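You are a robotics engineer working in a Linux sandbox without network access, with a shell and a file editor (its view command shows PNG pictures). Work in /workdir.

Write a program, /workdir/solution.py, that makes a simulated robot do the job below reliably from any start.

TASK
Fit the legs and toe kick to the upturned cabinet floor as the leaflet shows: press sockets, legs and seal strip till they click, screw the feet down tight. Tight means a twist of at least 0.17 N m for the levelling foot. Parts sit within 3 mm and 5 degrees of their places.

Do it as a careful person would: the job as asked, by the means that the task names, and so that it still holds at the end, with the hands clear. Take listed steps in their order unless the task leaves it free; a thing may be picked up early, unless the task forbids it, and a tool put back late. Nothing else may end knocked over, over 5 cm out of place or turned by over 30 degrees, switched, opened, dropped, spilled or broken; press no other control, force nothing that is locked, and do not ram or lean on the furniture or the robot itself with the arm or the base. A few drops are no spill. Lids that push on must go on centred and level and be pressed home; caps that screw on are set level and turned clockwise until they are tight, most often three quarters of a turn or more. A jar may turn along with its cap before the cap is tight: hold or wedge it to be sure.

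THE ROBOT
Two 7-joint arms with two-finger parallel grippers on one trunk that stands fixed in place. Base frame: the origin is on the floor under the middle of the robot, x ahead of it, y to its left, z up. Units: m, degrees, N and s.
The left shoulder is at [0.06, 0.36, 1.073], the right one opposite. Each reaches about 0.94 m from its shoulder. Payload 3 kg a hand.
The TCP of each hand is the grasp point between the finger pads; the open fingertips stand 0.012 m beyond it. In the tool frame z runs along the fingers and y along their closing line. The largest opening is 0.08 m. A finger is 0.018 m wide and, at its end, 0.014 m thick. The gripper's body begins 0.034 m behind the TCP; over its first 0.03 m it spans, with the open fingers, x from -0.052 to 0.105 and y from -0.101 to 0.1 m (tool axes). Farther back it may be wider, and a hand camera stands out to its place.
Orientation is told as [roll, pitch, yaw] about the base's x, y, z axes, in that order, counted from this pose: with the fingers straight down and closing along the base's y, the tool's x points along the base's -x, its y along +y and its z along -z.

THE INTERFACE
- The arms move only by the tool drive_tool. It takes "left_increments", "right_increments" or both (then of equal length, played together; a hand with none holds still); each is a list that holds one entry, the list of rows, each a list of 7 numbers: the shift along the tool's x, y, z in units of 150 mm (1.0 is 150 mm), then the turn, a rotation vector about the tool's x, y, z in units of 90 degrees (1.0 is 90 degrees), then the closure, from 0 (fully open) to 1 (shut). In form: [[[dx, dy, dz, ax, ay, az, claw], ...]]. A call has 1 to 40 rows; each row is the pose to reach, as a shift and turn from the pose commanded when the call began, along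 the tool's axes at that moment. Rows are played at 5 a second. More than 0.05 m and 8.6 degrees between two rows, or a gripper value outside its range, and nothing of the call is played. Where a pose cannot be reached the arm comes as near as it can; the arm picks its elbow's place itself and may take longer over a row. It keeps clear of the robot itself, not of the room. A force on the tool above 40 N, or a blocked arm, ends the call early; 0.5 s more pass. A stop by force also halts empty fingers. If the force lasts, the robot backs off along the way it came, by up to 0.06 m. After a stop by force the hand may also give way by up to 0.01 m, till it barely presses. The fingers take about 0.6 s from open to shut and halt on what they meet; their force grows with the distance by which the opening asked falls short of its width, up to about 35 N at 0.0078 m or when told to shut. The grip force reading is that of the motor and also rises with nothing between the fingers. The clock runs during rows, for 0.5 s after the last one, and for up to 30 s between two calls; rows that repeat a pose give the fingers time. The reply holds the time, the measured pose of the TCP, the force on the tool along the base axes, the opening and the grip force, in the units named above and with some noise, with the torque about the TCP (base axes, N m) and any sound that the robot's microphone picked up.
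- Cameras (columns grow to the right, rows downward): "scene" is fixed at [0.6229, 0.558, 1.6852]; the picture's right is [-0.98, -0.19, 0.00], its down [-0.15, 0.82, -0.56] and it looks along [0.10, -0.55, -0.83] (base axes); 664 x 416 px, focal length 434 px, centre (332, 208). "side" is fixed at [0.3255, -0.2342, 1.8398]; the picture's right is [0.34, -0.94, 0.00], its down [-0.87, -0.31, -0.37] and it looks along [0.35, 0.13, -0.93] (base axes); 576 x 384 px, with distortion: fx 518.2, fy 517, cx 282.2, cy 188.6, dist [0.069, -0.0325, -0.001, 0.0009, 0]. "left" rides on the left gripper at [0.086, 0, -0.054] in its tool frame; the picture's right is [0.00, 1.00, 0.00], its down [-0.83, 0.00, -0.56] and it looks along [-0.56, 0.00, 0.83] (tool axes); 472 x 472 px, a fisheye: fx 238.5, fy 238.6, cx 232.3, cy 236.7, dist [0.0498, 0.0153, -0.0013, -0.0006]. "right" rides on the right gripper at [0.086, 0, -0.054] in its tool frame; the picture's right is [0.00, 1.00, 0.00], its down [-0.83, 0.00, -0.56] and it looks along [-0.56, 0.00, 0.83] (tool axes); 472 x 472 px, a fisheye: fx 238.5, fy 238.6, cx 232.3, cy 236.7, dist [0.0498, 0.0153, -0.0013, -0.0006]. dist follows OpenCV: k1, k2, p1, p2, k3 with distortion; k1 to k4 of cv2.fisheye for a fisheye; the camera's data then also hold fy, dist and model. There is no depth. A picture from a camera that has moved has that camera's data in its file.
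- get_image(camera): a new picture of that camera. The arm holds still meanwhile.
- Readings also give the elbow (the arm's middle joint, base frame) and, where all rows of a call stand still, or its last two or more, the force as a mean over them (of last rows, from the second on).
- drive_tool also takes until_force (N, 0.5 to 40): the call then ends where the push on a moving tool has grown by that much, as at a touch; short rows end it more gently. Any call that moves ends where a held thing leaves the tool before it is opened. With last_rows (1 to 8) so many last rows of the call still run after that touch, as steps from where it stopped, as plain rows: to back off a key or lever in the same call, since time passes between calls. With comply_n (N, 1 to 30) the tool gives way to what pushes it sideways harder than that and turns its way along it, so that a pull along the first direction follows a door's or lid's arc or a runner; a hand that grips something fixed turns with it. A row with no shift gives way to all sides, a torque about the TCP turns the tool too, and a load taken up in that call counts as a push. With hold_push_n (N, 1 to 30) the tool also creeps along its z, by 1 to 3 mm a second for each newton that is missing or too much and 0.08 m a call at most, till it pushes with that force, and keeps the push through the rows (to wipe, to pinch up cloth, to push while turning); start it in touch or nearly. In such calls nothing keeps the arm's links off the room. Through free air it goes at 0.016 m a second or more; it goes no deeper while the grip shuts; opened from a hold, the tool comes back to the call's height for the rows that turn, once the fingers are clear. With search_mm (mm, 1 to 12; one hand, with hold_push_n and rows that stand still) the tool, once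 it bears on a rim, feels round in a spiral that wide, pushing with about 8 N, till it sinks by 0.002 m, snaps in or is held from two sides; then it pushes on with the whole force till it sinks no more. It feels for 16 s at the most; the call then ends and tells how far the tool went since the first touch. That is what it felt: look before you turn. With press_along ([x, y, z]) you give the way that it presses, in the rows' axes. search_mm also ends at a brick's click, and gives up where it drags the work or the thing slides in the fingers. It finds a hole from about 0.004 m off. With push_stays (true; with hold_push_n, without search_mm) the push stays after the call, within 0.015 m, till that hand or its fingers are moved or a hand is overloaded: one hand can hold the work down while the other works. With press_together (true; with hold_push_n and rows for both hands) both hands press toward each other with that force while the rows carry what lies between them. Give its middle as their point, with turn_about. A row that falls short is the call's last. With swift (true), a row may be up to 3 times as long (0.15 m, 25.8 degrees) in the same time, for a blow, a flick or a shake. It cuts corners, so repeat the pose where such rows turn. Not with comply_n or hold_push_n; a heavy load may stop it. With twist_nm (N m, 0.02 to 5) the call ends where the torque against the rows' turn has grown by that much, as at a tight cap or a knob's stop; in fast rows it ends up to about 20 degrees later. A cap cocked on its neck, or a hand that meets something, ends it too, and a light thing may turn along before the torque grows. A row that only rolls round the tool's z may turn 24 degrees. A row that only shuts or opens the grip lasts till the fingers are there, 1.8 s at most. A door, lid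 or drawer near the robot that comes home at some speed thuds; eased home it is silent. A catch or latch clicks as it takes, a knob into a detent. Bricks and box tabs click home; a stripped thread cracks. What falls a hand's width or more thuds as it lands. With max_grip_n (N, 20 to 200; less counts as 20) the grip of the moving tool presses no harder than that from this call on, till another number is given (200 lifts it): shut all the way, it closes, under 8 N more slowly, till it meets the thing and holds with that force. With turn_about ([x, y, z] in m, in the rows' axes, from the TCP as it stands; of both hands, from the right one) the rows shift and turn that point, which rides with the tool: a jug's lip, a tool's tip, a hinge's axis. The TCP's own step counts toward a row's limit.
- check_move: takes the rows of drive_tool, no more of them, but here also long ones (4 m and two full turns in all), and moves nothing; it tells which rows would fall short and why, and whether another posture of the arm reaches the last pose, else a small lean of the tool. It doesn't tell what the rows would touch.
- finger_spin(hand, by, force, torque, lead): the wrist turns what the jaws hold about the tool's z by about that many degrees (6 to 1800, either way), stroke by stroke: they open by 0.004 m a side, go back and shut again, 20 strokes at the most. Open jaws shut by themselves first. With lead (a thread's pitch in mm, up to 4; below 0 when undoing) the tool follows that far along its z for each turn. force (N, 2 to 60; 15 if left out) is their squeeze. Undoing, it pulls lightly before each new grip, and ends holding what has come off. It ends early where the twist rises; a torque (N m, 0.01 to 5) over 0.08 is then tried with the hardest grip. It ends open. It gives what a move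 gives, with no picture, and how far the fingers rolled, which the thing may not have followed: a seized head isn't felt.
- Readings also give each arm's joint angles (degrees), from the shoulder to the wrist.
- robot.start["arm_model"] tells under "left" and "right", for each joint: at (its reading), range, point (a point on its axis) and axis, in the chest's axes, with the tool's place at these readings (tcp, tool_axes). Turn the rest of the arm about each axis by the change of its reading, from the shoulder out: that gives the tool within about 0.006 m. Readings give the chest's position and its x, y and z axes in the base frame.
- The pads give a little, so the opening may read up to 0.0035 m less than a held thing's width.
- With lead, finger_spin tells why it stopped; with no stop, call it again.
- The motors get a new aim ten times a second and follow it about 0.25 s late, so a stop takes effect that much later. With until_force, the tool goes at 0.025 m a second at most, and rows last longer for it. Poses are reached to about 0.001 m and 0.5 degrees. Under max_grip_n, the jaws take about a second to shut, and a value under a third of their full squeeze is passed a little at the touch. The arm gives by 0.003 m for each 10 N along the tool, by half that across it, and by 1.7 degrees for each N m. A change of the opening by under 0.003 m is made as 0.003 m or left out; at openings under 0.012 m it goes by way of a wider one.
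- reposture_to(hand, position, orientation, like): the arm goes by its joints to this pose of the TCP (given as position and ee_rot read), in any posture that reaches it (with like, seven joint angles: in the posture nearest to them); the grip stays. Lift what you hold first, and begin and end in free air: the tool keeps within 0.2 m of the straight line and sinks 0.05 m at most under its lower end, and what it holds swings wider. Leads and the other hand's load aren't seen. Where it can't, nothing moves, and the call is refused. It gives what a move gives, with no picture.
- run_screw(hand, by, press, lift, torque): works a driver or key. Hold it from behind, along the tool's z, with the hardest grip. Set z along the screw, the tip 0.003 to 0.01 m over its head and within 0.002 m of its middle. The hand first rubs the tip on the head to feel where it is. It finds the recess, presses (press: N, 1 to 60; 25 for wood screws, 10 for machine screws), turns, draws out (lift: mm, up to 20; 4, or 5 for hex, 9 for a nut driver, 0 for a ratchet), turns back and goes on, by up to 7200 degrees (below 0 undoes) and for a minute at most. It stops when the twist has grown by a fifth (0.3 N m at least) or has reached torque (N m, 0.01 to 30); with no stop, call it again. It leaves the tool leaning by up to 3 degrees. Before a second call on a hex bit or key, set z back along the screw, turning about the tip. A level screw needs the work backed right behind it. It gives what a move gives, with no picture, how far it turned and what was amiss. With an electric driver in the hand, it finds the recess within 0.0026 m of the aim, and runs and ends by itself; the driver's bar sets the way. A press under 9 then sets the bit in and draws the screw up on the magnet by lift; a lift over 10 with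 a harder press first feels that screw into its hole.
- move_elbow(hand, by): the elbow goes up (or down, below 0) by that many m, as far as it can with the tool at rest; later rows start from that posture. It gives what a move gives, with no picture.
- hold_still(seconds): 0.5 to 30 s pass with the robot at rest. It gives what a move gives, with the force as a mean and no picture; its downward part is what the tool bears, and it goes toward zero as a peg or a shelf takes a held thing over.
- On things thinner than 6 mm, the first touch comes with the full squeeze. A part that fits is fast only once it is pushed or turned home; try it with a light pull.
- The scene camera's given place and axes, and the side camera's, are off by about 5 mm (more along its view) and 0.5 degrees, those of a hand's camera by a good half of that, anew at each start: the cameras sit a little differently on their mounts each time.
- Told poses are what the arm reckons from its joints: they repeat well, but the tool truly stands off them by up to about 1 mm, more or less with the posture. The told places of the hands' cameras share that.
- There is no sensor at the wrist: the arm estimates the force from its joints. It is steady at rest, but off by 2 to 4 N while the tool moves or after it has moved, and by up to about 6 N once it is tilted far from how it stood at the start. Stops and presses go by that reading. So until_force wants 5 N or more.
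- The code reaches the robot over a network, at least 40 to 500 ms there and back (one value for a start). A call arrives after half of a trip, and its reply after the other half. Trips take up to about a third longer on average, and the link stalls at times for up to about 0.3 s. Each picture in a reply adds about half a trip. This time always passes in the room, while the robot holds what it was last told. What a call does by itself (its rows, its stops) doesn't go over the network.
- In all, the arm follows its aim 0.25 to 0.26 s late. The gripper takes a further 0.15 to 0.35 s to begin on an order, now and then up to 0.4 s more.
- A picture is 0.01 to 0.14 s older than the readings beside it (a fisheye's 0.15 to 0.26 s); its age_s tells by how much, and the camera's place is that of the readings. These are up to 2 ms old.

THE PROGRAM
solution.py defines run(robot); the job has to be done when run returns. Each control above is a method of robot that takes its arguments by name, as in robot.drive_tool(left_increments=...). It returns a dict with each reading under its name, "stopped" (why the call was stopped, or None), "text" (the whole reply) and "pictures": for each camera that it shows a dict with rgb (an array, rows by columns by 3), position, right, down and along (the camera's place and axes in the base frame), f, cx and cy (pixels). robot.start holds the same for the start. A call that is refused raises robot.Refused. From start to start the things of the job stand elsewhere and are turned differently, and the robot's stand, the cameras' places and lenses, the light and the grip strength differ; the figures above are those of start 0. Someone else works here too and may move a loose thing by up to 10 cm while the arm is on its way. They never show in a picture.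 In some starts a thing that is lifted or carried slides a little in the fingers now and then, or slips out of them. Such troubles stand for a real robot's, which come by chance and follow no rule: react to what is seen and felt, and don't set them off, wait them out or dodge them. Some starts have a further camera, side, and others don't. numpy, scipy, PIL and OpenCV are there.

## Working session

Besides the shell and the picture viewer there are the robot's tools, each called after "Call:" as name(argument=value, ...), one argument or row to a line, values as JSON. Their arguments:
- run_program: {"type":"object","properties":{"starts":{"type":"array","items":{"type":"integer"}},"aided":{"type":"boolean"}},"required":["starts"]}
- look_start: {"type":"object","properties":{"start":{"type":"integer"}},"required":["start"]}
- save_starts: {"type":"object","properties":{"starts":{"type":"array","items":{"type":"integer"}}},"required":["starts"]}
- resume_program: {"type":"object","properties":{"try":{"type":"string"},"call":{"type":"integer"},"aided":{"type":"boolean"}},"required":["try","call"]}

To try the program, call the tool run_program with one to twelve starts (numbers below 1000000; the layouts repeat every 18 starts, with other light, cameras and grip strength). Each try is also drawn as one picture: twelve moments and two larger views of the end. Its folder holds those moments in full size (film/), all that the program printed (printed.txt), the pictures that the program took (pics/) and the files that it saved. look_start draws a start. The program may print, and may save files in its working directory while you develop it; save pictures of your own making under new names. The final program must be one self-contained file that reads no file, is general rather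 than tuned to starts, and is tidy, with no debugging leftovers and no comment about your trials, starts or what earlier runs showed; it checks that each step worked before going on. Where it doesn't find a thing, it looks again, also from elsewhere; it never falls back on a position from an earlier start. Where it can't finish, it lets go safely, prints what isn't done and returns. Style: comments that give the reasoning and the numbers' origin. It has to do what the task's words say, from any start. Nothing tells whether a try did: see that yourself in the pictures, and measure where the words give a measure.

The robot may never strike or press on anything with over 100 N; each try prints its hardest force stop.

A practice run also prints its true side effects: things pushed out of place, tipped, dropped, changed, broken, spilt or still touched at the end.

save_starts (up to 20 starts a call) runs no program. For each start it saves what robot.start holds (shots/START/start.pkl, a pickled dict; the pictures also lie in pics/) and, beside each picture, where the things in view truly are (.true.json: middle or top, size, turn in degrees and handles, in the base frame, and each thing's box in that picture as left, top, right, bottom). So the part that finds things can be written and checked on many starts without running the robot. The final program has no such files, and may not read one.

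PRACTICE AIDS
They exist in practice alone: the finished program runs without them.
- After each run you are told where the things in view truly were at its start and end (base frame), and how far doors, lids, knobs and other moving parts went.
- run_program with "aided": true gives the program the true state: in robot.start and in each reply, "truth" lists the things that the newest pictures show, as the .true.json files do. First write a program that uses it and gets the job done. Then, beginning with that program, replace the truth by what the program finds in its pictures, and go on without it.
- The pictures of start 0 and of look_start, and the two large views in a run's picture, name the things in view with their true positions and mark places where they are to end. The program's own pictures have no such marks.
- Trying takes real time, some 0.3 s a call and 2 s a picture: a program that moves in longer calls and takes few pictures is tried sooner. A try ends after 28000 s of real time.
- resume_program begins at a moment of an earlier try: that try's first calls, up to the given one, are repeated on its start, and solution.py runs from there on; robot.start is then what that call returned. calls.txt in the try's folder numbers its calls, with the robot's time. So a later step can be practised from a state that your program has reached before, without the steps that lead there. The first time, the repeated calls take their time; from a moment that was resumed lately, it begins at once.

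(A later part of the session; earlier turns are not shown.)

```bash
cd /workdir/dev; cat src/00* src/10* src/20*
```

```text
import contextlib
import copy
import dataclasses
import functools
import itertools

import cv2
import numpy as np
from scipy.optimize import least_squares
from scipy.spatial import ConvexHull, cKDTree
from scipy.spatial.transform import Rotation

# ---------------------------------------------------------------------------------------------
# Geometry. A pose is a 4 x 4 matrix; lengths are in metres and angles in degrees.
# ---------------------------------------------------------------------------------------------
MM = 0.001
X, Y, Z = np.eye(3)


def shift(offset):
    pose = np.eye(4)
    pose[:3, 3] = offset
    return pose


def spin(axis, degrees, about=(0, 0, 0)):
    pose = np.eye(4)
    pose[:3, :3] = cv2.Rodrigues(np.radians(degrees) * np.asarray(axis, float))[0]
    pose[:3, 3] = about - pose[:3, :3] @ about
    return pose


def inverse(pose):
    return np.linalg.inv(pose)


def apply(pose, points):
    return np.asarray(points) @ pose[:3, :3].T + pose[:3, 3]


def place(pose):
    return pose[:3, 3].copy()


def norm(vectors):
    return np.linalg.norm(vectors, axis=-1)


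def unit(vectors):
    return vectors / (norm(vectors)[..., None] + 1e-12)


def wrap(degrees, period=360):
    return (degrees + period / 2) % period - period / 2


def bearing(vector):
    return np.degrees(np.arctan2(vector[1], vector[0]))


def angle(a, b):
    return np.degrees(np.arccos(np.clip(unit(a) @ unit(b), -1, 1)))


def rotation_vector(pose):
    return Rotation.from_matrix(pose[:3, :3]).as_rotvec(degrees=True)


def swing(a, b, about=(0, 0, 0)):
    """The shortest turn that takes direction a to direction b."""
    return spin(unit(np.cross(a, b)), angle(a, b), about)


def nudge(step, about=(0, 0, 0)):
    """Six numbers, a shift and a rotation vector, as a pose."""
    return shift(step[:3]) @ spin(step[3:], 1, about)


def apart(a, b):
    """How far two poses are from each other, in metres and in degrees."""
    return norm(place(a) - place(b)), norm(rotation_vector(inverse(a) @ b))


class Solid:
    """The convex hull of some points (mm). Every shape is made of a few of these."""

    def __init__(self, points):
        points = np.asarray(points, float) * MM
        hull = ConvexHull(points)
        self.corners, self.centre = points[hull.vertices], points[hull.vertices].mean(0)
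        self.facets, self.facet_planes = points[hull.simplices], hull.equations
        planes = np.unique(hull.equations.round(7), axis=0)
        self.normals, self.offsets = planes[:, :3], -planes[:, 3]
        self.neighbours, self.radius = hull.neighbors, norm(self.corners - self.centre).max()

    def may_hide(self, eye, other):
        """A quick test: do the balls round the two overlap, as seen from the eye?"""
        a, b = self.centre - eye, other.centre - eye
        far_a, far_b = (a @ a) ** 0.5, (b @ b) ** 0.5
        apart = a / far_a - b / far_b
        return (apart @ apart) ** 0.5 < 1.5 * (self.radius / far_a + other.radius / far_b)

    def gap(self, points):
        """Distance from the outside, a little too small off the edges; below 0 inside."""
        return (points @ self.normals.T - self.offsets).max(-1)

    def entry(self, eye, points, grow):
        """Where each ray from the eye enters (1 = at its point); infinite for a miss."""
        slope = (points - eye) @ self.normals.T + 1e-12
        reach = (self.offsets + grow - self.normals @ eye) / slope
        enter = np.where(slope < 0, reach, 0).max(-1)
        leave = np.where(slope > 0, reach, np.inf).min(-1)
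        return np.where(enter < leave, enter, np.inf)

    def rim(self, eye, spacing):
        """Points on the edges between facets seen and unseen, and the way out at each."""
        seen = self.facet_planes @ np.r_[eye, 1] > 0
        facet, opposite = np.nonzero(seen[:, None] & ~seen[self.neighbours])
        start = self.facets[facet, (opposite + 1) % 3]
        run = self.facets[facet, (opposite + 2) % 3] - start
        ends = np.cumsum(norm(run))
        marks = np.arange(spacing / 2, norm(run).sum(), spacing)
        edge = np.searchsorted(ends, marks)
        points = start[edge] + run[edge] * (1 - (ends[edge] - marks) / norm(run)[edge])[:, None]
        out = unit(np.cross(points - eye, run[edge]))
        return points, out * np.sign(((points - self.centre) * out).sum(1))[:, None]

    @functools.cache
    def skin(self, spacing):
        """Points all over the surface, about one to a cube of that size, and the corners."""
        points = []
        for facet in self.facets:
            count = int(2 * norm(facet - facet[[1, 2, 0]]).max() / spacing) + 1
            i, j = np.triu_indices(count + 1)
            points.append(np.c_[i, j - i, count - j] / count @ facet)
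        points = np.concatenate(points)
        outer_first = points[np.argsort(-norm(points - self.centre))]
        _, first = np.unique((outer_first / spacing).round(), axis=0, return_index=True)
        return outer_first[first]


def box(x, y, z, chamfer=0):
    """Each of x, y and z is a range, or the half width of a centred one."""
    ranges = np.array([r if np.ndim(r) else (-r, r) for r in (x, y, z)], float)
    inner = ranges + [chamfer, -chamfer]
    return Solid([corner for axis in np.eye(3, dtype=bool)
                  for corner in itertools.product(*np.where(axis[:, None], ranges, inner))])


def lathe(*profile, x=0, y=0, sides=36):
    """A body of revolution about z, from (radius, height) pairs."""
    turn = np.arange(sides) * 2 * np.pi / sides
    return Solid([(x + r * np.cos(t), y + r * np.sin(t), z) for r, z in profile for t in turn])


class Thing:
    """Solids at a pose. A part also has its Kind, and the Rest in which it lies or last lay."""

    def __init__(self, solids, pose, kind=None, rest=None):
        self.solids, self.pose, self.kind, self.rest = solids, pose, kind, rest
        self.corners = np.concatenate([solid.corners for solid in solids])
        self.local_centre = (self.corners.min(0) + self.corners.max(0)) / 2
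        self.radius = norm(self.corners - self.local_centre).max()

    @property
    def centre(self):
        return apply(self.pose, self.local_centre)

    def at(self, pose):
        twin = copy.copy(self)
        twin.pose = pose
        return twin

    def heights(self):
        z = apply(self.pose, self.corners)[:, 2]
        return z.min(), z.max()

    def gap(self, points, within):
        """The least distance to any of the points, or `within` if that is less."""
        near = apply(inverse(self.pose), points[norm(points - self.centre) < self.radius + within])
        return min(solid.gap(near).min(initial=within) for solid in self.solids)

    def entry(self, eye, points, grow=0.0):
        back = inverse(self.pose)
        eye, points = apply(back, eye), apply(back, points)
        return np.min([solid.entry(eye, points, grow) for solid in self.solids], axis=0)

    def outline(self, eye, spacing):
        """Points on the silhouette as seen from the eye, and the way out at each."""
        eye = apply(inverse(self.pose), eye)
        rims = []
        for solid in self.solids:
            points, out = solid.rim(eye, spacing)
            free = np.ones(len(points), bool)
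            for other in self.solids:
                if other is not solid and other.may_hide(eye, solid):
                    free &= np.isinf(other.entry(eye, points + 0.2 * MM * out, 0))
            rims.append((points[free], out[free]))
        points, out = (np.concatenate(column) for column in zip(*rims))
        return apply(self.pose, points), out @ self.pose[:3, :3].T

    def skin(self, spacing):
        return apply(self.pose, np.concatenate([solid.skin(spacing) for solid in self.solids]))

    def core(self):
        """Points well inside the main solid."""
        main = self.solids[0]
        return apply(self.pose, 0.7 * main.skin(6 * MM) + 0.3 * main.centre)


# ---------------------------------------------------------------------------------------------
# The parts, the cabinet floor and the hand. All sizes (mm) are measured from close pictures.
# A part's frame has its origin at the middle of its underside, as it stands when fitted.
# ---------------------------------------------------------------------------------------------
@dataclasses.dataclass(eq=False)
class Rest:
    """A way for a part to lie on a flat top, and where the jaws can take it then."""
    turn: np.ndarray    # from upright
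    width: float        # between the jaws
    handles: list       # places for the pads' middle
    run: np.ndarray     # how far from there they may be, either way, if need be
    across: np.ndarray  # the line along which the jaws close
    step: int = 180     # and the turn about z after which they close squarely again


@dataclasses.dataclass(eq=False)
class Kind:
    name: str
    count: int
    solids: list        # the main one comes first
    period: int         # it fits the same after this turn about z; 0: after any turn
    shade: tuple        # least and most brightness, as a share of the bench's
    seat: float         # height of its origin over the panel once fitted
    entry: float        # how far above that it first meets what takes it
    bears: float        # and how far above that it rests till it is pressed or screwed home
    rests: list         # upright comes first
    delivered: int = 0  # the one in which it is laid out

    @property
    def width(self):
        return self.rests[0].width

    def at(self, pose, rest=None):
        return Thing(self.solids, pose, self, rest or self.rests[0])

    def resting(self, rest, spot, yaw=0):
        """The part lying so, with its middle over a spot of the ground."""
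        thing = self.at(spin(Z, yaw) @ rest.turn, rest)
        return thing.at(shift(spot - thing.centre * [1, 1, 0] - thing.heights()[0] * Z) @ thing.pose)


PEGS = list(itertools.product((-16, 16), repeat=2))
CLIP_X, CLIP_Y = 95, 38         # the clips' middles, along the toe kick and off it


def clip(x):
    """One of the toe kick's C-shaped clips, with its stem and its plate."""
    ring = [Solid([(x + r * np.cos(t), CLIP_Y + r * np.sin(t), z) for r in (16.8, 19.7)
                   for t in np.radians([start, start + 19]) for z in (44, 56)])
            for start in range(47, 313, 19)]
    return ring + [box((x - 6, x + 6), (8, 20), (44, 56)), box((x - 19, x + 19), (8, 10), (36, 63))]


# The slanting rests follow from the sizes: plate and collar, stem and disc, edge and clips.
SOCKET = Kind('socket', 4, [box(25.5, 25.5, (10.5, 17.7), 1.4), lathe((20.4, 15), (20.4, 40))]
              + [lathe((3.3, 0), (4.3, 2), (4.3, 11), x=x, y=y, sides=8) for x, y in PEGS],
              period=90, shade=(0, 1.0), seat=-10, entry=10, bears=2,
              rests=[Rest(np.eye(4), 40.5, [30 * Z], 8 * Z, Y, 15),
                     Rest(spin(Y, 102), 51, [(-14, 0, 13)], 8 * X, Y),
                     Rest(spin(Y, 180), 51, [12 * Z], 2 * Z, Y, 90)])
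# A lying leg is taken near its plain end, which leaves room for the other hand.
LEG = Kind('leg', 4, [lathe((14.4, 0), (16.1, 1.7), (16.1, 58.8), (13.4, 62.2)),
                      lathe((10.7, 61), (10.7, 73), (9.7, 74))],
           period=0, shade=(0.5, 5), seat=8, entry=22, bears=2.5, delivered=1,
           rests=[Rest(np.eye(4), 32, [49 * Z], 8 * Z, Y, 15), Rest(spin(Y, 90), 32, [16 * Z], 40 * Z, Y)])
FOOT = Kind('foot', 4, [lathe((25.2, 19), (25.4, 30.6), (24.8, 32)),
                        lathe((14.7, 0), (15.6, 0.9), (15.6, 20))],
            period=0, shade=(0, 1.3), seat=70, entry=12, bears=9,
            rests=[Rest(spin(Y, turn), 50, [26 * Z], 4 * Z, Y, step)
                   for turn, step in ((0, 15), (62, 180), (90, 180), (180, 15))])
BOARD = Kind('toe kick', 1, [box(134, 8, (0, 80))] + clip(CLIP_X) + clip(-CLIP_X),
             period=360, shade=(0.3, 6), seat=0, entry=38, bears=0,
             rests=[Rest(np.eye(4), 16, [63 * Z], 70 * X, Y), Rest(spin(X, -41.5), 16, [66 * Z], 60 * X, Y),
                    Rest(spin(X, 90), 32, [(x - 2.7, 52, 50) for x in (CLIP_X, -CLIP_X)], 2 * Z, X)])
# The strip is taken off its middle: the camera then sees an end, and so any slide.
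STRIP = Kind('seal strip', 1, [box(134, 10.3, (0, 13)), box(134, 1.5, (12, 21))],
             period=180, shade=(0.3, 4), seat=70.3, entry=10.5, bears=2,
             rests=[Rest(np.eye(4), 20.5, [(40, 0, 9), (-40, 0, 9)], 50 * X, Y),
                    Rest(spin(X, 90), 21, [(40, 0, 10.5), (-40, 0, 10.5)], 50 * X, Z)])
KINDS = [SOCKET, LEG, BOARD, FOOT, STRIP]       # in the leaflet's order
# The far stations come first, so that a leaning hand never has to reach over a taller part.
STEPS = [(kind, station) for kind in KINDS for station in (range(4) if kind.count > 1 else [None])]

# The panel's frame: origin at the middle of its top, x away from its front edge.
PANEL = [box(125, 134, (-18, 0))]
STATIONS = np.array([(86, 95, 0), (86, -95, 0), (-44, 95, 0), (-44, -95, 0)]) * MM
HOLES = np.array([station + np.array([x, y, 0]) * MM for station in STATIONS for x, y in PEGS])
HOLE = [lathe((4.7, -0.1), (4.7, 0), sides=24)]
CORNER_BLOCKS = [box(sorted((85 * x, 140 * x)), sorted((95 * y, 149 * y)), (-18, -3))
                 for x in (1, -1) for y in (1, -1)]

# The leaflet's stand is a wedge; its origin is at the middle of its front edge.
LEAFLET = [Solid([(x, y, z) for x, z in ((0, 0), (193, 0), (193, 265)) for y in (-210, 210)])]


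@functools.cache
def hand_solids(opening):
    """The hand in the tool frame at an opening in whole mm; its camera sees the first five."""
    half = opening / 2
    solids = []
    for side in (1, -1):
        solids.append(box(9, sorted((side * half, side * (half + 14))), (-5, 12.5)))
        solids.append(Solid([(x, side * (half + y), z) for x in (-11, 11)
                             for y, z in ((0, -5), (14, -5), (27, -20), (27, -34), (0, -34))]))
    body = Solid([(side * x, y, z) for side in (1, -1) for y in (-102, 102)
                  for x, z in ((21, -34), (33, -100))])
    plug, camera, stay = (box((-52, -25), 17, (-80, -45)), box((74, 108), 16, (-85, -48)),
                          box((30, 80), 10, (-100, -70)))
    wrist, knob = lathe((48, -260), (48, -100), sides=16), box(95, 28, (-150, -115))
    return solids + [body, plug, camera, stay, wrist, knob]cat: 'src/00*': No such file or directory
```

```bash
cd /workdir/dev; cat src/30* src/35*
```

```text
# ---------------------------------------------------------------------------------------------
# Seeing. Parts are found by colour and then measured by fitting their outlines to the edges.
# ---------------------------------------------------------------------------------------------
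CAMERA = shift([0.086, 0, -0.054]) @ spin(Y, -34.2) @ spin(Z, 90)      # in the tool frame, as told


def sample(image, pixels):
    shape = pixels.shape[:-1] + image.shape[2:]
    if pixels.size == 0:
        return np.zeros(shape)
    flat = pixels.reshape(-1, pixels.shape[-2] if pixels.ndim > 2 else 1, 2)
    return cv2.remap(image, flat.astype(np.float32), None, cv2.INTER_LINEAR).reshape(shape)


def ramp(values, zero, one):
    return np.clip((values - zero) / (one - zero), 0, 1)


class View:
    """One picture of a hand's fisheye camera. `mount` corrects how that sits on the tool."""

    def __init__(self, picture, mount, tool, opening):
        self.told = tool @ CAMERA
        self.remount(mount)
        self.focal = np.array([picture['f'], picture['fy']])
        self.middle = np.array([picture['cx'], picture['cy']])
        self.lens = np.r_[picture['dist'][::-1], 1]
        self.rgb = np.asarray(picture['rgb'], np.float32)
        # The body and the fingers hide things; the camera's own housing does not.
        self.hand = Thing(hand_solids(round(opening / MM))[:5], tool)
        red, green, blue = cv2.split(cv2.GaussianBlur(self.rgb, (0, 0), 0.8))
        bright = (red + green + blue) / 3
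        warm = np.log((red + 2) / (blue + 8))       # the unequal offsets make black count as cold
        tint = np.log((green + 6) ** 2 / (red + 6) / (blue + 6)) / 2
        # Colours count from the brown bench's, which takes out exposure and cast. Then white and
        # grey have a warmth of -0.45 or less, and the green toe kick alone has a tint above 0.
        brown = (red > 1.22 * blue) & (tint > 0.05) & (bright > 12)
        if brown.sum() < 300:
            brown = warm >= np.percentile(warm, 99.8)
        self.bright = bright / max(np.median(bright[brown]), 1)
        self.warm = warm - np.median(warm[brown])
        self.green = ramp(tint - np.median(tint[brown]), 0, 0.06) * ramp(self.warm, -0.12, -0.27)
        tone = np.log(cv2.GaussianBlur(self.rgb, (0, 0), 0.6) + 12)
        self.tone = np.dstack([tone, 1.5 * (tone[..., 0] - tone[..., 2])])

    def remount(self, mount):
        self.pose = self.told @ nudge(mount)
        self.eye = place(self.pose)

    def pixels(self, points):
        ray = (points - self.eye) @ self.pose[:3, :3]
        off = np.hypot(ray[..., 0], ray[..., 1]) + 1e-12
        theta = np.arctan2(off, ray[..., 2])
        scale = theta * np.polyval(self.lens, np.minimum(theta, 1.5) ** 2) / off
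        return ray[..., :2] * scale[..., None] * self.focal + self.middle

    def shows(self, points, others=()):
        """Which points lie inside the picture's circle and are hidden by nothing."""
        pixels = self.pixels(points)
        size = np.array(self.bright.shape[::-1])
        seen = ((pixels > 4) & (pixels < size - 5)).all(-1)
        seen &= norm((pixels - self.middle) / self.focal) < 1.06
        seen &= self.hand.entry(self.eye, points, 1.2 * MM) > 1
        for other in others:
            seen &= other.entry(self.eye, points, 1.5 * MM) > 1
        return seen

    def onto(self, points, height):
        """Where the rays through the points meet a level plane."""
        rays = points - self.eye
        return self.eye + rays * ((height - self.eye[2]) / np.minimum(rays[..., 2:], -1e-3))


def grid(low, high, height, pitch):
    x, y = np.meshgrid(np.arange(low[0], high[0], pitch), np.arange(low[1], high[1], pitch),
                       indexing='ij')
    return np.dstack([x, y, np.full_like(x, height)])


def find_holes(view, middle, half):
    """The middles of round dark spots of a peg hole's size (9.4 mm) on a level plane."""
    pitch = 0.5 * MM
    points = grid(middle - half, middle + half, middle[2], pitch)
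    flat = sample(view.rgb, view.pixels(points)).mean(2)
    surround = cv2.morphologyEx(cv2.GaussianBlur(flat, (0, 0), 1.5), cv2.MORPH_CLOSE,
                                cv2.getStructuringElement(cv2.MORPH_ELLIPSE, (33, 33)))
    dark = 1 - flat / (surround + 1)
    _, labels, stats, _ = cv2.connectedComponentsWithStats((dark > 0.4).astype(np.uint8))
    holes = []
    for label, (left, top, width, height, area) in enumerate(stats):
        if 13 <= min(width, height) and max(width, height) <= 24 and area > 0.62 * width * height:
            near = np.s_[max(top - 3, 0):top + height + 3, max(left - 3, 0):left + width + 3]
            weight = ramp(dark[near], 0.2, 0.6)
            weight *= cv2.dilate((labels[near] == label).astype(np.uint8), np.ones((5, 5)))
            holes.append(np.tensordot(weight, points[near], 2) / weight.sum())
    holes = np.reshape(holes, (-1, 3))
    return holes[view.shows(holes)]


def pair_holes(holes, panel, within):
    """The holes that belong to the panel's pattern, and their numbers in it."""
    apart = norm(holes[:, None, :2] - apply(panel, HOLES)[:, :2])
    known = apart.min(1) < within
    return holes[known], apart.argmin(1)[known]


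def match_panel(holes):
    """The pose of the panel, front toward the robot, that explains most holes, and how many."""
    best = None, 0
    for hole, mine, yaw in itertools.product(holes, HOLES, range(-30, 31, 2)):
        panel = shift(hole) @ spin(Z, yaw) @ shift(-mine)
        count = len(set(pair_holes(holes, panel, 6 * MM)[1]))
        if count > best[1]:
            best = panel, count
    return best


def calibrate(views, panel, height=None):
    """The camera's mount and the panel's pose that together explain the holes in all views."""
    sightings = []
    for view in views:
        holes, numbers = pair_holes(find_holes(view, place(panel), 0.17), panel, 13 * MM)
        sightings.append((view, view.pixels(holes), HOLES[numbers]))

    def moved(x):
        rise = x[8] if height is None else height - panel[2, 3]
        return shift([x[6], x[7], rise]) @ panel @ spin(Z, x[9])

    def misfit(x):
        errors = []
        for view, pixels, holes in sightings:
            view.remount(x[:6])
            errors.append(view.pixels(apply(moved(x), holes)) - pixels)
        return np.concatenate(errors).ravel()

    if sum(len(pixels) >= 8 for _, pixels, _ in sightings) < 3:
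        return None
    best = least_squares(misfit, np.zeros(10), x_scale=[MM] * 3 + [0.2] * 3 + [MM] * 3 + [0.2],
                         loss='soft_l1', f_scale=0.3)
    return (best.x[:6], moved(best.x)) if np.median(abs(misfit(best.x))) < 0.3 else None


def edge_offsets(view, things, others, window):
    """For points on the things' outlines: how far off (pixels) the picture has its edge."""
    rims = []
    for thing in things:
        spacing = max(norm(thing.centre - view.eye) / view.focal[0] * 3, thing.radius / 40)
        points, out = thing.outline(view.eye, spacing)
        seen = view.shows(points, [other for other in (*things, *others) if other is not thing])
        rims.append((points[seen], out[seen], len(points)))
    points, out = (np.concatenate([rim[i] for rim in rims]) for i in (0, 1))
    pixels = view.pixels(points)
    lens = np.stack([view.pixels(points + 1e-5 * axis) - pixels for axis in (X, Y, Z)], -1) / 1e-5
    along = np.einsum('nij,nj->ni', lens, np.cross(out, unit(points - view.eye)))
    normal = unit(along[:, ::-1] * [1, -1])
    rate = np.einsum('ni,nij->nj', normal, lens)        # pixels along the normal per metre moved
    reach = np.maximum(window * norm(rate), 1.5)[:, None]
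    steps = np.arange(-14, 14.1, 0.5)
    profile = sample(view.tone, pixels[:, None] + steps[:, None] * normal[:, None])
    slope = norm(profile[:, 2:] - profile[:, :-2])
    steps = steps[1:-1]
    peak = (slope[:, 1:-1] >= slope[:, :-2]) & (slope[:, 1:-1] > slope[:, 2:])
    # Glints and shadows make edges too; the step from a part to the brown bench counts extra.
    warming = np.clip(profile[:, 4:, 3] - profile[:, :-4, 3], 0, 0.6)
    near = np.maximum(1 - (steps[1:-1] / reach / 1.3) ** 2, 0)
    merit = (np.minimum(slope[:, 1:-1], 0.5) + warming) * peak * near
    best = merit.argmax(1) + 1
    rows = np.arange(len(best))
    weight = ramp(slope[rows, best], 0.06, 0.2) * (merit.max(1, initial=0) > 0)
    # Logarithms find an edge in light and shade alike, but pull a blurred one to its dark side.
    slope = norm(np.exp(profile[:, 2:, :3]) - np.exp(profile[:, :-2, :3]))
    close = np.clip(best[:, None] + np.arange(-2, 3), 1, len(steps) - 2)
    best = close[rows, slope[rows[:, None], close].argmax(1)]
    before, top, after = (slope[rows, best + i] for i in (-1, 0, 1))
    between = (before - after) / np.minimum(before - 2 * top + after, -1e-6)
    offset = steps[best] + 0.25 * np.clip(between, -1, 1)
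    return points, rate, offset, weight, sum(rim[2] for rim in rims)


class Fit:
    """Moves a rigid group of things till their outlines lie on the edges in the views.

    `doubt` says how far (three shifts, three turns, in the pose `axes`) they may be off.
    """

    def __init__(self, views, things, doubt, axes, others=(), windows=(5, 4, 3, 2, 1.2, 0.8)):
        doubt, step = np.asarray(doubt, float), np.zeros(6)
        for window in windows:
            self.motion = axes @ nudge(step) @ inverse(axes)
            now = [thing.at(self.motion @ thing.pose) for thing in things]
            found = [edge_offsets(view, now, others, window * MM) for view in views]
            points, rate, offset, weight = (np.concatenate(c) for c in list(zip(*found))[:4])
            lever = np.cross(points - place(axes), rate)
            slopes = np.c_[rate @ axes[:3, :3], np.radians(lever @ axes[:3, :3])] * doubt
            so_far = np.divide(step, doubt, out=np.zeros(6), where=doubt > 0)
            change = np.zeros(6)
            scale = np.maximum(window * MM * norm(rate), 1.0)
            for tighten in (1, 0.6, 0.4, 0.3):
                # Neighbouring points err together, so each counts as good to a pixel only.
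                trust = weight / (1 + ((offset - slopes @ change) / (scale * tighten)) ** 2) ** 2
                normal = slopes.T @ (slopes * trust[:, None]) + np.eye(6)
                change = np.linalg.solve(normal, slopes.T @ (trust * offset) - so_far)
            step = step + change * doubt
        self.step = step
        self.motion = axes @ nudge(step) @ inverse(axes)
        self.spread = np.sqrt(np.diag(np.linalg.inv(normal))) * doubt
        # The share of the outline that is in sight, and the share of that which lies on an edge
        # to within a pixel or, close up, the 0.35 mm to which the shapes are known.
        self.seen = len(points) / sum(count for *_, count in found)
        close = abs(offset - slopes @ change) < np.maximum(0.35 * MM * norm(rate), 1.0)
        self.support = (weight * close).sum() / max(len(points), 1)


def fit_resting(views, thing, others, doubt=10 * MM):
    """Measures a thing that rests on something level: it can only slide and turn."""
    upright_round = thing.kind and thing.kind.period == 0 and abs(thing.pose[2, 2]) > 0.9
    # A wide search can be led astray by a shadow or a glint, so a narrow one competes with it.
    fit = max((Fit(views, [thing], [doubt, doubt, 0, 0, 0, 0 if upright_round else 15], shift(thing.centre),
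                   others, windows) for windows in ((5, 4, 3, 2, 1.2, 0.8), (2, 1.2, 0.8))),
              key=lambda fit: fit.support)
    return thing.at(fit.motion @ thing.pose), fit


def fit_held(view, load, tool, others=()):
    """Measures a part in the fingers of the hand at `tool`, and tells the support for that.

    The jaws leave it three ways to slip: along them, across them, and swivelling between the pads.
    One picture hardly tells its distance, so each such slip has to earn its way by a better fit.
    """
    roll = 2 if load.kind is SOCKET else 0.3        # a socket may also turn on its round collar
    swivel = 5 if load.radius < 0.1 else 1.5
    # The other hand's camera is off by what the two arms disagree: a millimetre or two.
    loose = 1 if apart(view.hand.pose, tool)[0] < MM else 3

    def fitted(across, down, turn):
        slip = np.array([across * MM, 0, down * MM, 0, turn, 0])
        guess = load.at(tool @ nudge(slip) @ inverse(tool) @ load.pose)
        doubt = np.array([1.2 * MM, 0.5 * MM, 1.2 * MM, 0.3, swivel / 5, roll]) * loose
        fit = Fit([view], [guess], doubt, tool, others, (2, 1.2, 0.8) if loose == 1 else (3, 2, 1.2, 0.8))
        size = norm((slip + fit.step) * [1 / MM, 0, 0.7 / MM, 0, 3.5 / swivel, 0])
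        return fit.support - min(0.02 * size, 0.2), guess.at(fit.motion @ guess.pose), fit.support

    best = fitted(0, 0, 0)
    for doubtful, scale in ((0.9, 1), (0.6, 2.5)):
        if best[0] < doubtful:
            slips = itertools.product((0, 3, -3), (0, 3.5, 7), (0, swivel, -swivel))
            best = max([best] + [fitted(*np.multiply(slip, scale)) for slip in slips],
                       key=lambda entry: entry[0])
    return best[1:]


class Bench:
    """The bench top: its height, its front, back and right edges, and the panel lying on it."""

    def __init__(self, panel, views):
        self.panel, self.height = panel, panel[2, 3] - 18 * MM
        points = grid(place(panel) - 0.7, place(panel) + 0.7, self.height, 5 * MM)
        brown = np.any([(sample(view.warm, view.pixels(points)) > -0.17) & view.shows(points)
                        for view in views], axis=0).astype(np.uint8)
        brown = cv2.morphologyEx(brown, cv2.MORPH_OPEN, np.ones((5, 5)))    # drops the floor's print
        rows, columns = (np.flatnonzero(count > 0.25 * count.max())
                         for count in (brown.sum(1), brown.sum(0)))
        self.low, self.high = points[rows[0], columns[0], :2], points[rows[-1], columns[-1], :2]

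    def on_panel(self, points, margin=0.0):
        local = apply(inverse(self.panel), points)[..., :2]
        return (abs(local) < PANEL[0].corners.max(0)[:2] + margin).all(-1)

    def holds(self, points, margin=0.0):
        return ((points[..., :2] > self.low + margin) & (points[..., :2] < self.high - margin)).all(-1)

    def bears(self, thing):
        """Whether the thing lies over the top that its height suggests: panel or bench."""
        if thing.heights()[0] > self.height + 9 * MM:
            return self.on_panel(thing.centre)
        return self.holds(thing.centre, -0.01) and not self.on_panel(thing.centre)

    def foreground(self, view, points, warmth=-0.22):
        """+1 where a thing (colder than that) hides the bench or the panel, -1 where none does,
        0 if unknown."""
        pixels = view.pixels(points)
        warm, bright = sample(view.warm, pixels), sample(view.bright, pixels)
        seen = view.shows(points) & self.holds(view.onto(points, self.height))
        thing = ramp(warm, warmth + 0.1, warmth - 0.1)
        over = seen & self.on_panel(view.onto(points, self.panel[2, 3]))
        if over.sum() > 100:    # the panel is white: things on it are darker or bluer
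            darker = ramp(bright / np.percentile(bright[over], 70), 0.55, 0.35)
            bluer = ramp(warm - np.median(warm[over]), -0.10, -0.18)
            thing = np.where(over, np.maximum(darker, bluer), thing)
        return (2 * thing - 1) * seen


def candidates(view, model, area, bench):
    """Rough poses at which the model's silhouette is filled and the band round it is not."""
    long = model.radius > 0.1
    pitch, step = (3.5 * MM, 3) if long else (2 * MM, 15)
    tile = 40       # cells; a silhouette changes little within a tile
    half = int(model.radius * 1.45 / pitch) + 8
    level = model.centre[2]
    points = grid(area[0] - half * pitch, area[1] + (half + tile) * pitch, level, pitch)
    if model.kind is BOARD:
        images = [(2 * sample(view.green, view.pixels(points)) - 1) * view.shows(points)]
    else:   # a deep shadow is as cold as a grey part, but a black part in it is colder still
        images = [bench.foreground(view, points, warmth) for warmth in (-0.22, -0.75)]
    images = np.array(images, np.float32)
    period = 180 if long else (model.kind.period or step) if abs(model.pose[2, 2]) > 0.9 else 360
    band = cv2.getStructuringElement(cv2.MORPH_ELLIPSE, (7, 7))
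    cells = np.indices((2 * half + 1, 2 * half + 1)).transpose(1, 2, 0)
    found = []
    for i, j in itertools.product(*(range(0, int(n) + 1, tile) for n in (area[1] - area[0]) / pitch)):
        patches = images[:, i:i + tile + 2 * half, j:j + tile + 2 * half]
        if (patches[0, half - 6:6 - half, half - 6:6 - half] > 0.5).sum() < 20:
            continue
        middle = points[i + half + tile // 2, j + half + tile // 2] * [1, 1, 0]
        scores, poses = [], []
        for yaw in range(0, period, step):
            poses.append(shift(middle) @ spin(Z, yaw) @ model.pose)
            inside = np.zeros(cells.shape[:2], np.uint8)
            for solid in model.solids[:2]:
                flat = (view.onto(apply(poses[-1], solid.corners), level) - middle) / pitch + half
                hull = cv2.convexHull((flat[:, 1::-1] * 8).round().astype(np.int32))
                cv2.fillConvexPoly(inside, hull, 1, shift=3)
            around, inside = cv2.dilate(inside, band) - inside, cv2.erode(inside, band[2:5, 2:5])
            if long and inside.any():   # only the ends tell where it lies along its length
                along = abs((cells - cells[inside > 0].mean(0)) @ spin(Z, yaw)[:2, 0])
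                ends = 1 + 4 * (along > along[inside > 0].max() - 3)
                inside, around = inside * ends, around * ends
            template = inside / max(inside.sum(), 1) - 0.7 * around / max(around.sum(), 1)
            scores.append(np.max([cv2.matchTemplate(patch, template.astype(np.float32), cv2.TM_CCORR)
                                  for patch in patches], axis=0))
        best, turn = np.max(scores, 0), np.argmax(scores, 0)
        for a, b in zip(*np.nonzero((best >= cv2.dilate(best, np.ones((11, 11)))) & (best > 0.9))):
            offset = np.array([a - tile // 2, b - tile // 2, 0]) * pitch
            found.append((best[a, b], model.at(shift(offset) @ poses[turn[a, b]])))
    kept = []
    for _, thing in sorted(found, key=lambda entry: -entry[0]):
        if all(norm(thing.centre - other.centre) > 0.015 for other in kept):
            kept.append(thing)
    return kept


def lookalikes(thing):
    """The thing, and the same turned end for end where a silhouette hardly tells them apart."""
    if thing.kind in (SOCKET, FOOT) or (thing.kind is not BOARD and thing.pose[2, 2] > 0.95):
        return [thing]
    middle = apply(thing.pose, thing.solids[0].centre if thing.kind is BOARD else thing.local_centre)
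    return [thing, thing.at(spin(Z, 180, middle) @ thing.pose)]


def shade_fits(view, thing, others):
    """Whether the thing's pixels have its kind's colour: not the bench's, and black or grey."""
    core = thing.core()
    core = core[view.shows(core, others)]
    if len(core) < 10:
        return False
    share = np.median(sample(view.bright, view.pixels(core)))
    green, warm = sample(view.green, view.pixels(core)).mean(), sample(view.warm, view.pixels(core))
    return (thing.kind.shade[0] <= share <= thing.kind.shade[1]
            and np.percentile(warm, 70) < -0.22 and (thing.kind is not LEG or np.median(warm) < -0.53)
            and (green > 0.5) == (thing.kind is BOARD))


def judge(views, thing, others):
    """The thing as the best view measures it, and how well the views bear it out (0 to 1)."""
    fits = []
    for view in views:
        if view.shows(apply(thing.pose, thing.solids[0].corners), others).mean() > 0.2:
            fitted, fit = fit_resting([view], thing, others)
            if fit.seen > 0.4:
                pinned = fit.spread[:2].max() < 1.5 * MM    # a long part's end is among the edges
                # A glint can spoil the colour in one view, so a wrong colour only counts against.
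                support = fit.support * (1 if shade_fits(view, fitted, others) else 0.65)
                fits.append((fit.seen ** 3 / norm(thing.centre - view.eye) ** 2, pinned, support, fitted))
    if not any(pinned for _, pinned, _, _ in fits):
        return thing, 0.0
    weights, pinned, supports, things = zip(*fits)
    best = np.argmax(np.prod([weights, pinned, supports], axis=0))
    return things[best], np.average(supports, weights=weights)


def overlap(a, b):
    """Whether the two would fill the same space."""
    return (norm(a.centre - b.centre) < a.radius + b.radius
            and min(a.gap(b.core(), 0), b.gap(a.core(), 0)) < -MM)


def find_parts(views, models, guesses, area, bench, known):
    """All things like the models within the area (two corners), or as guessed, that are not among
    the known, each with its support."""
    found = {}
    for tall in (True, False):      # tall things first, since they hide the others
        before, rough = [*known, *found], [guess for guess in guesses if (guess.kind is BOARD) == tall]
        for model, view in itertools.product([m for m in models if (m.kind is BOARD) == tall], views):
            free = [thing for thing in candidates(view, model, area, bench)
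                    if bench.bears(thing) and shade_fits(view, thing, before)
                    and not any(overlap(thing, other) for other in before)]
            for thing in free[:3 if model.radius > 0.1 else 8]:
                rough += lookalikes(fit_resting([view], thing, before)[0])
        judged = [judge(views, thing, before) for thing in rough]
        for thing, support in sorted(judged, key=lambda entry: -entry[1]):
            if support > 0.6 and not any(overlap(thing, other) for other in found):
                found[thing] = support
    return found


def find_leaflet(views, bench):
    """The leaflet's stand, from the white patch that it makes on the bench behind the panel."""
    best, best_support = None, -1
    for behind, aside in itertools.product((0.14, 0.16, 0.18), np.arange(-0.06, 0.121, 0.02)):
        stand = Thing(LEAFLET, bench.panel @ shift([behind, aside, -18 * MM]))
        fit = Fit(views, [stand], [0.02, 0.02, 0, 0, 0, 1], shift(stand.centre), windows=(12, 8, 4, 3))
        if fit.support > best_support:
            best, best_support = stand.at(fit.motion @ stand.pose), fit.support
    return best


def find_clutter(views, bench, known):
    """Points filling whatever else stands on the bench: no view sees bare bench through them."""
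    levels, below = [], True
    for height in (8, 16, 30, 45, 60):
        points = grid(bench.low, bench.high, bench.height + height * MM, 6 * MM)
        votes = np.array([bench.foreground(view, points) for view in views])
        for view, vote in zip(views, votes):
            for thing in known:
                hidden = vote > 0
                vote[hidden] = np.where(thing.entry(view.eye, points[hidden], 8 * MM) < 9, -1, 1)
        filled = below & (votes >= 0).all(0) & ((votes > 0).sum(0) >= 2)
        below = cv2.morphologyEx(filled.astype(np.uint8), cv2.MORPH_OPEN, np.ones((2, 2))) > 0
        levels.append(points[below])
        if height >= 30:    # thin, shiny tops drop out of the vote: allow for 25 mm more
            levels.append(points[below] + 25 * MM * Z)
    return np.concatenate(levels)
```

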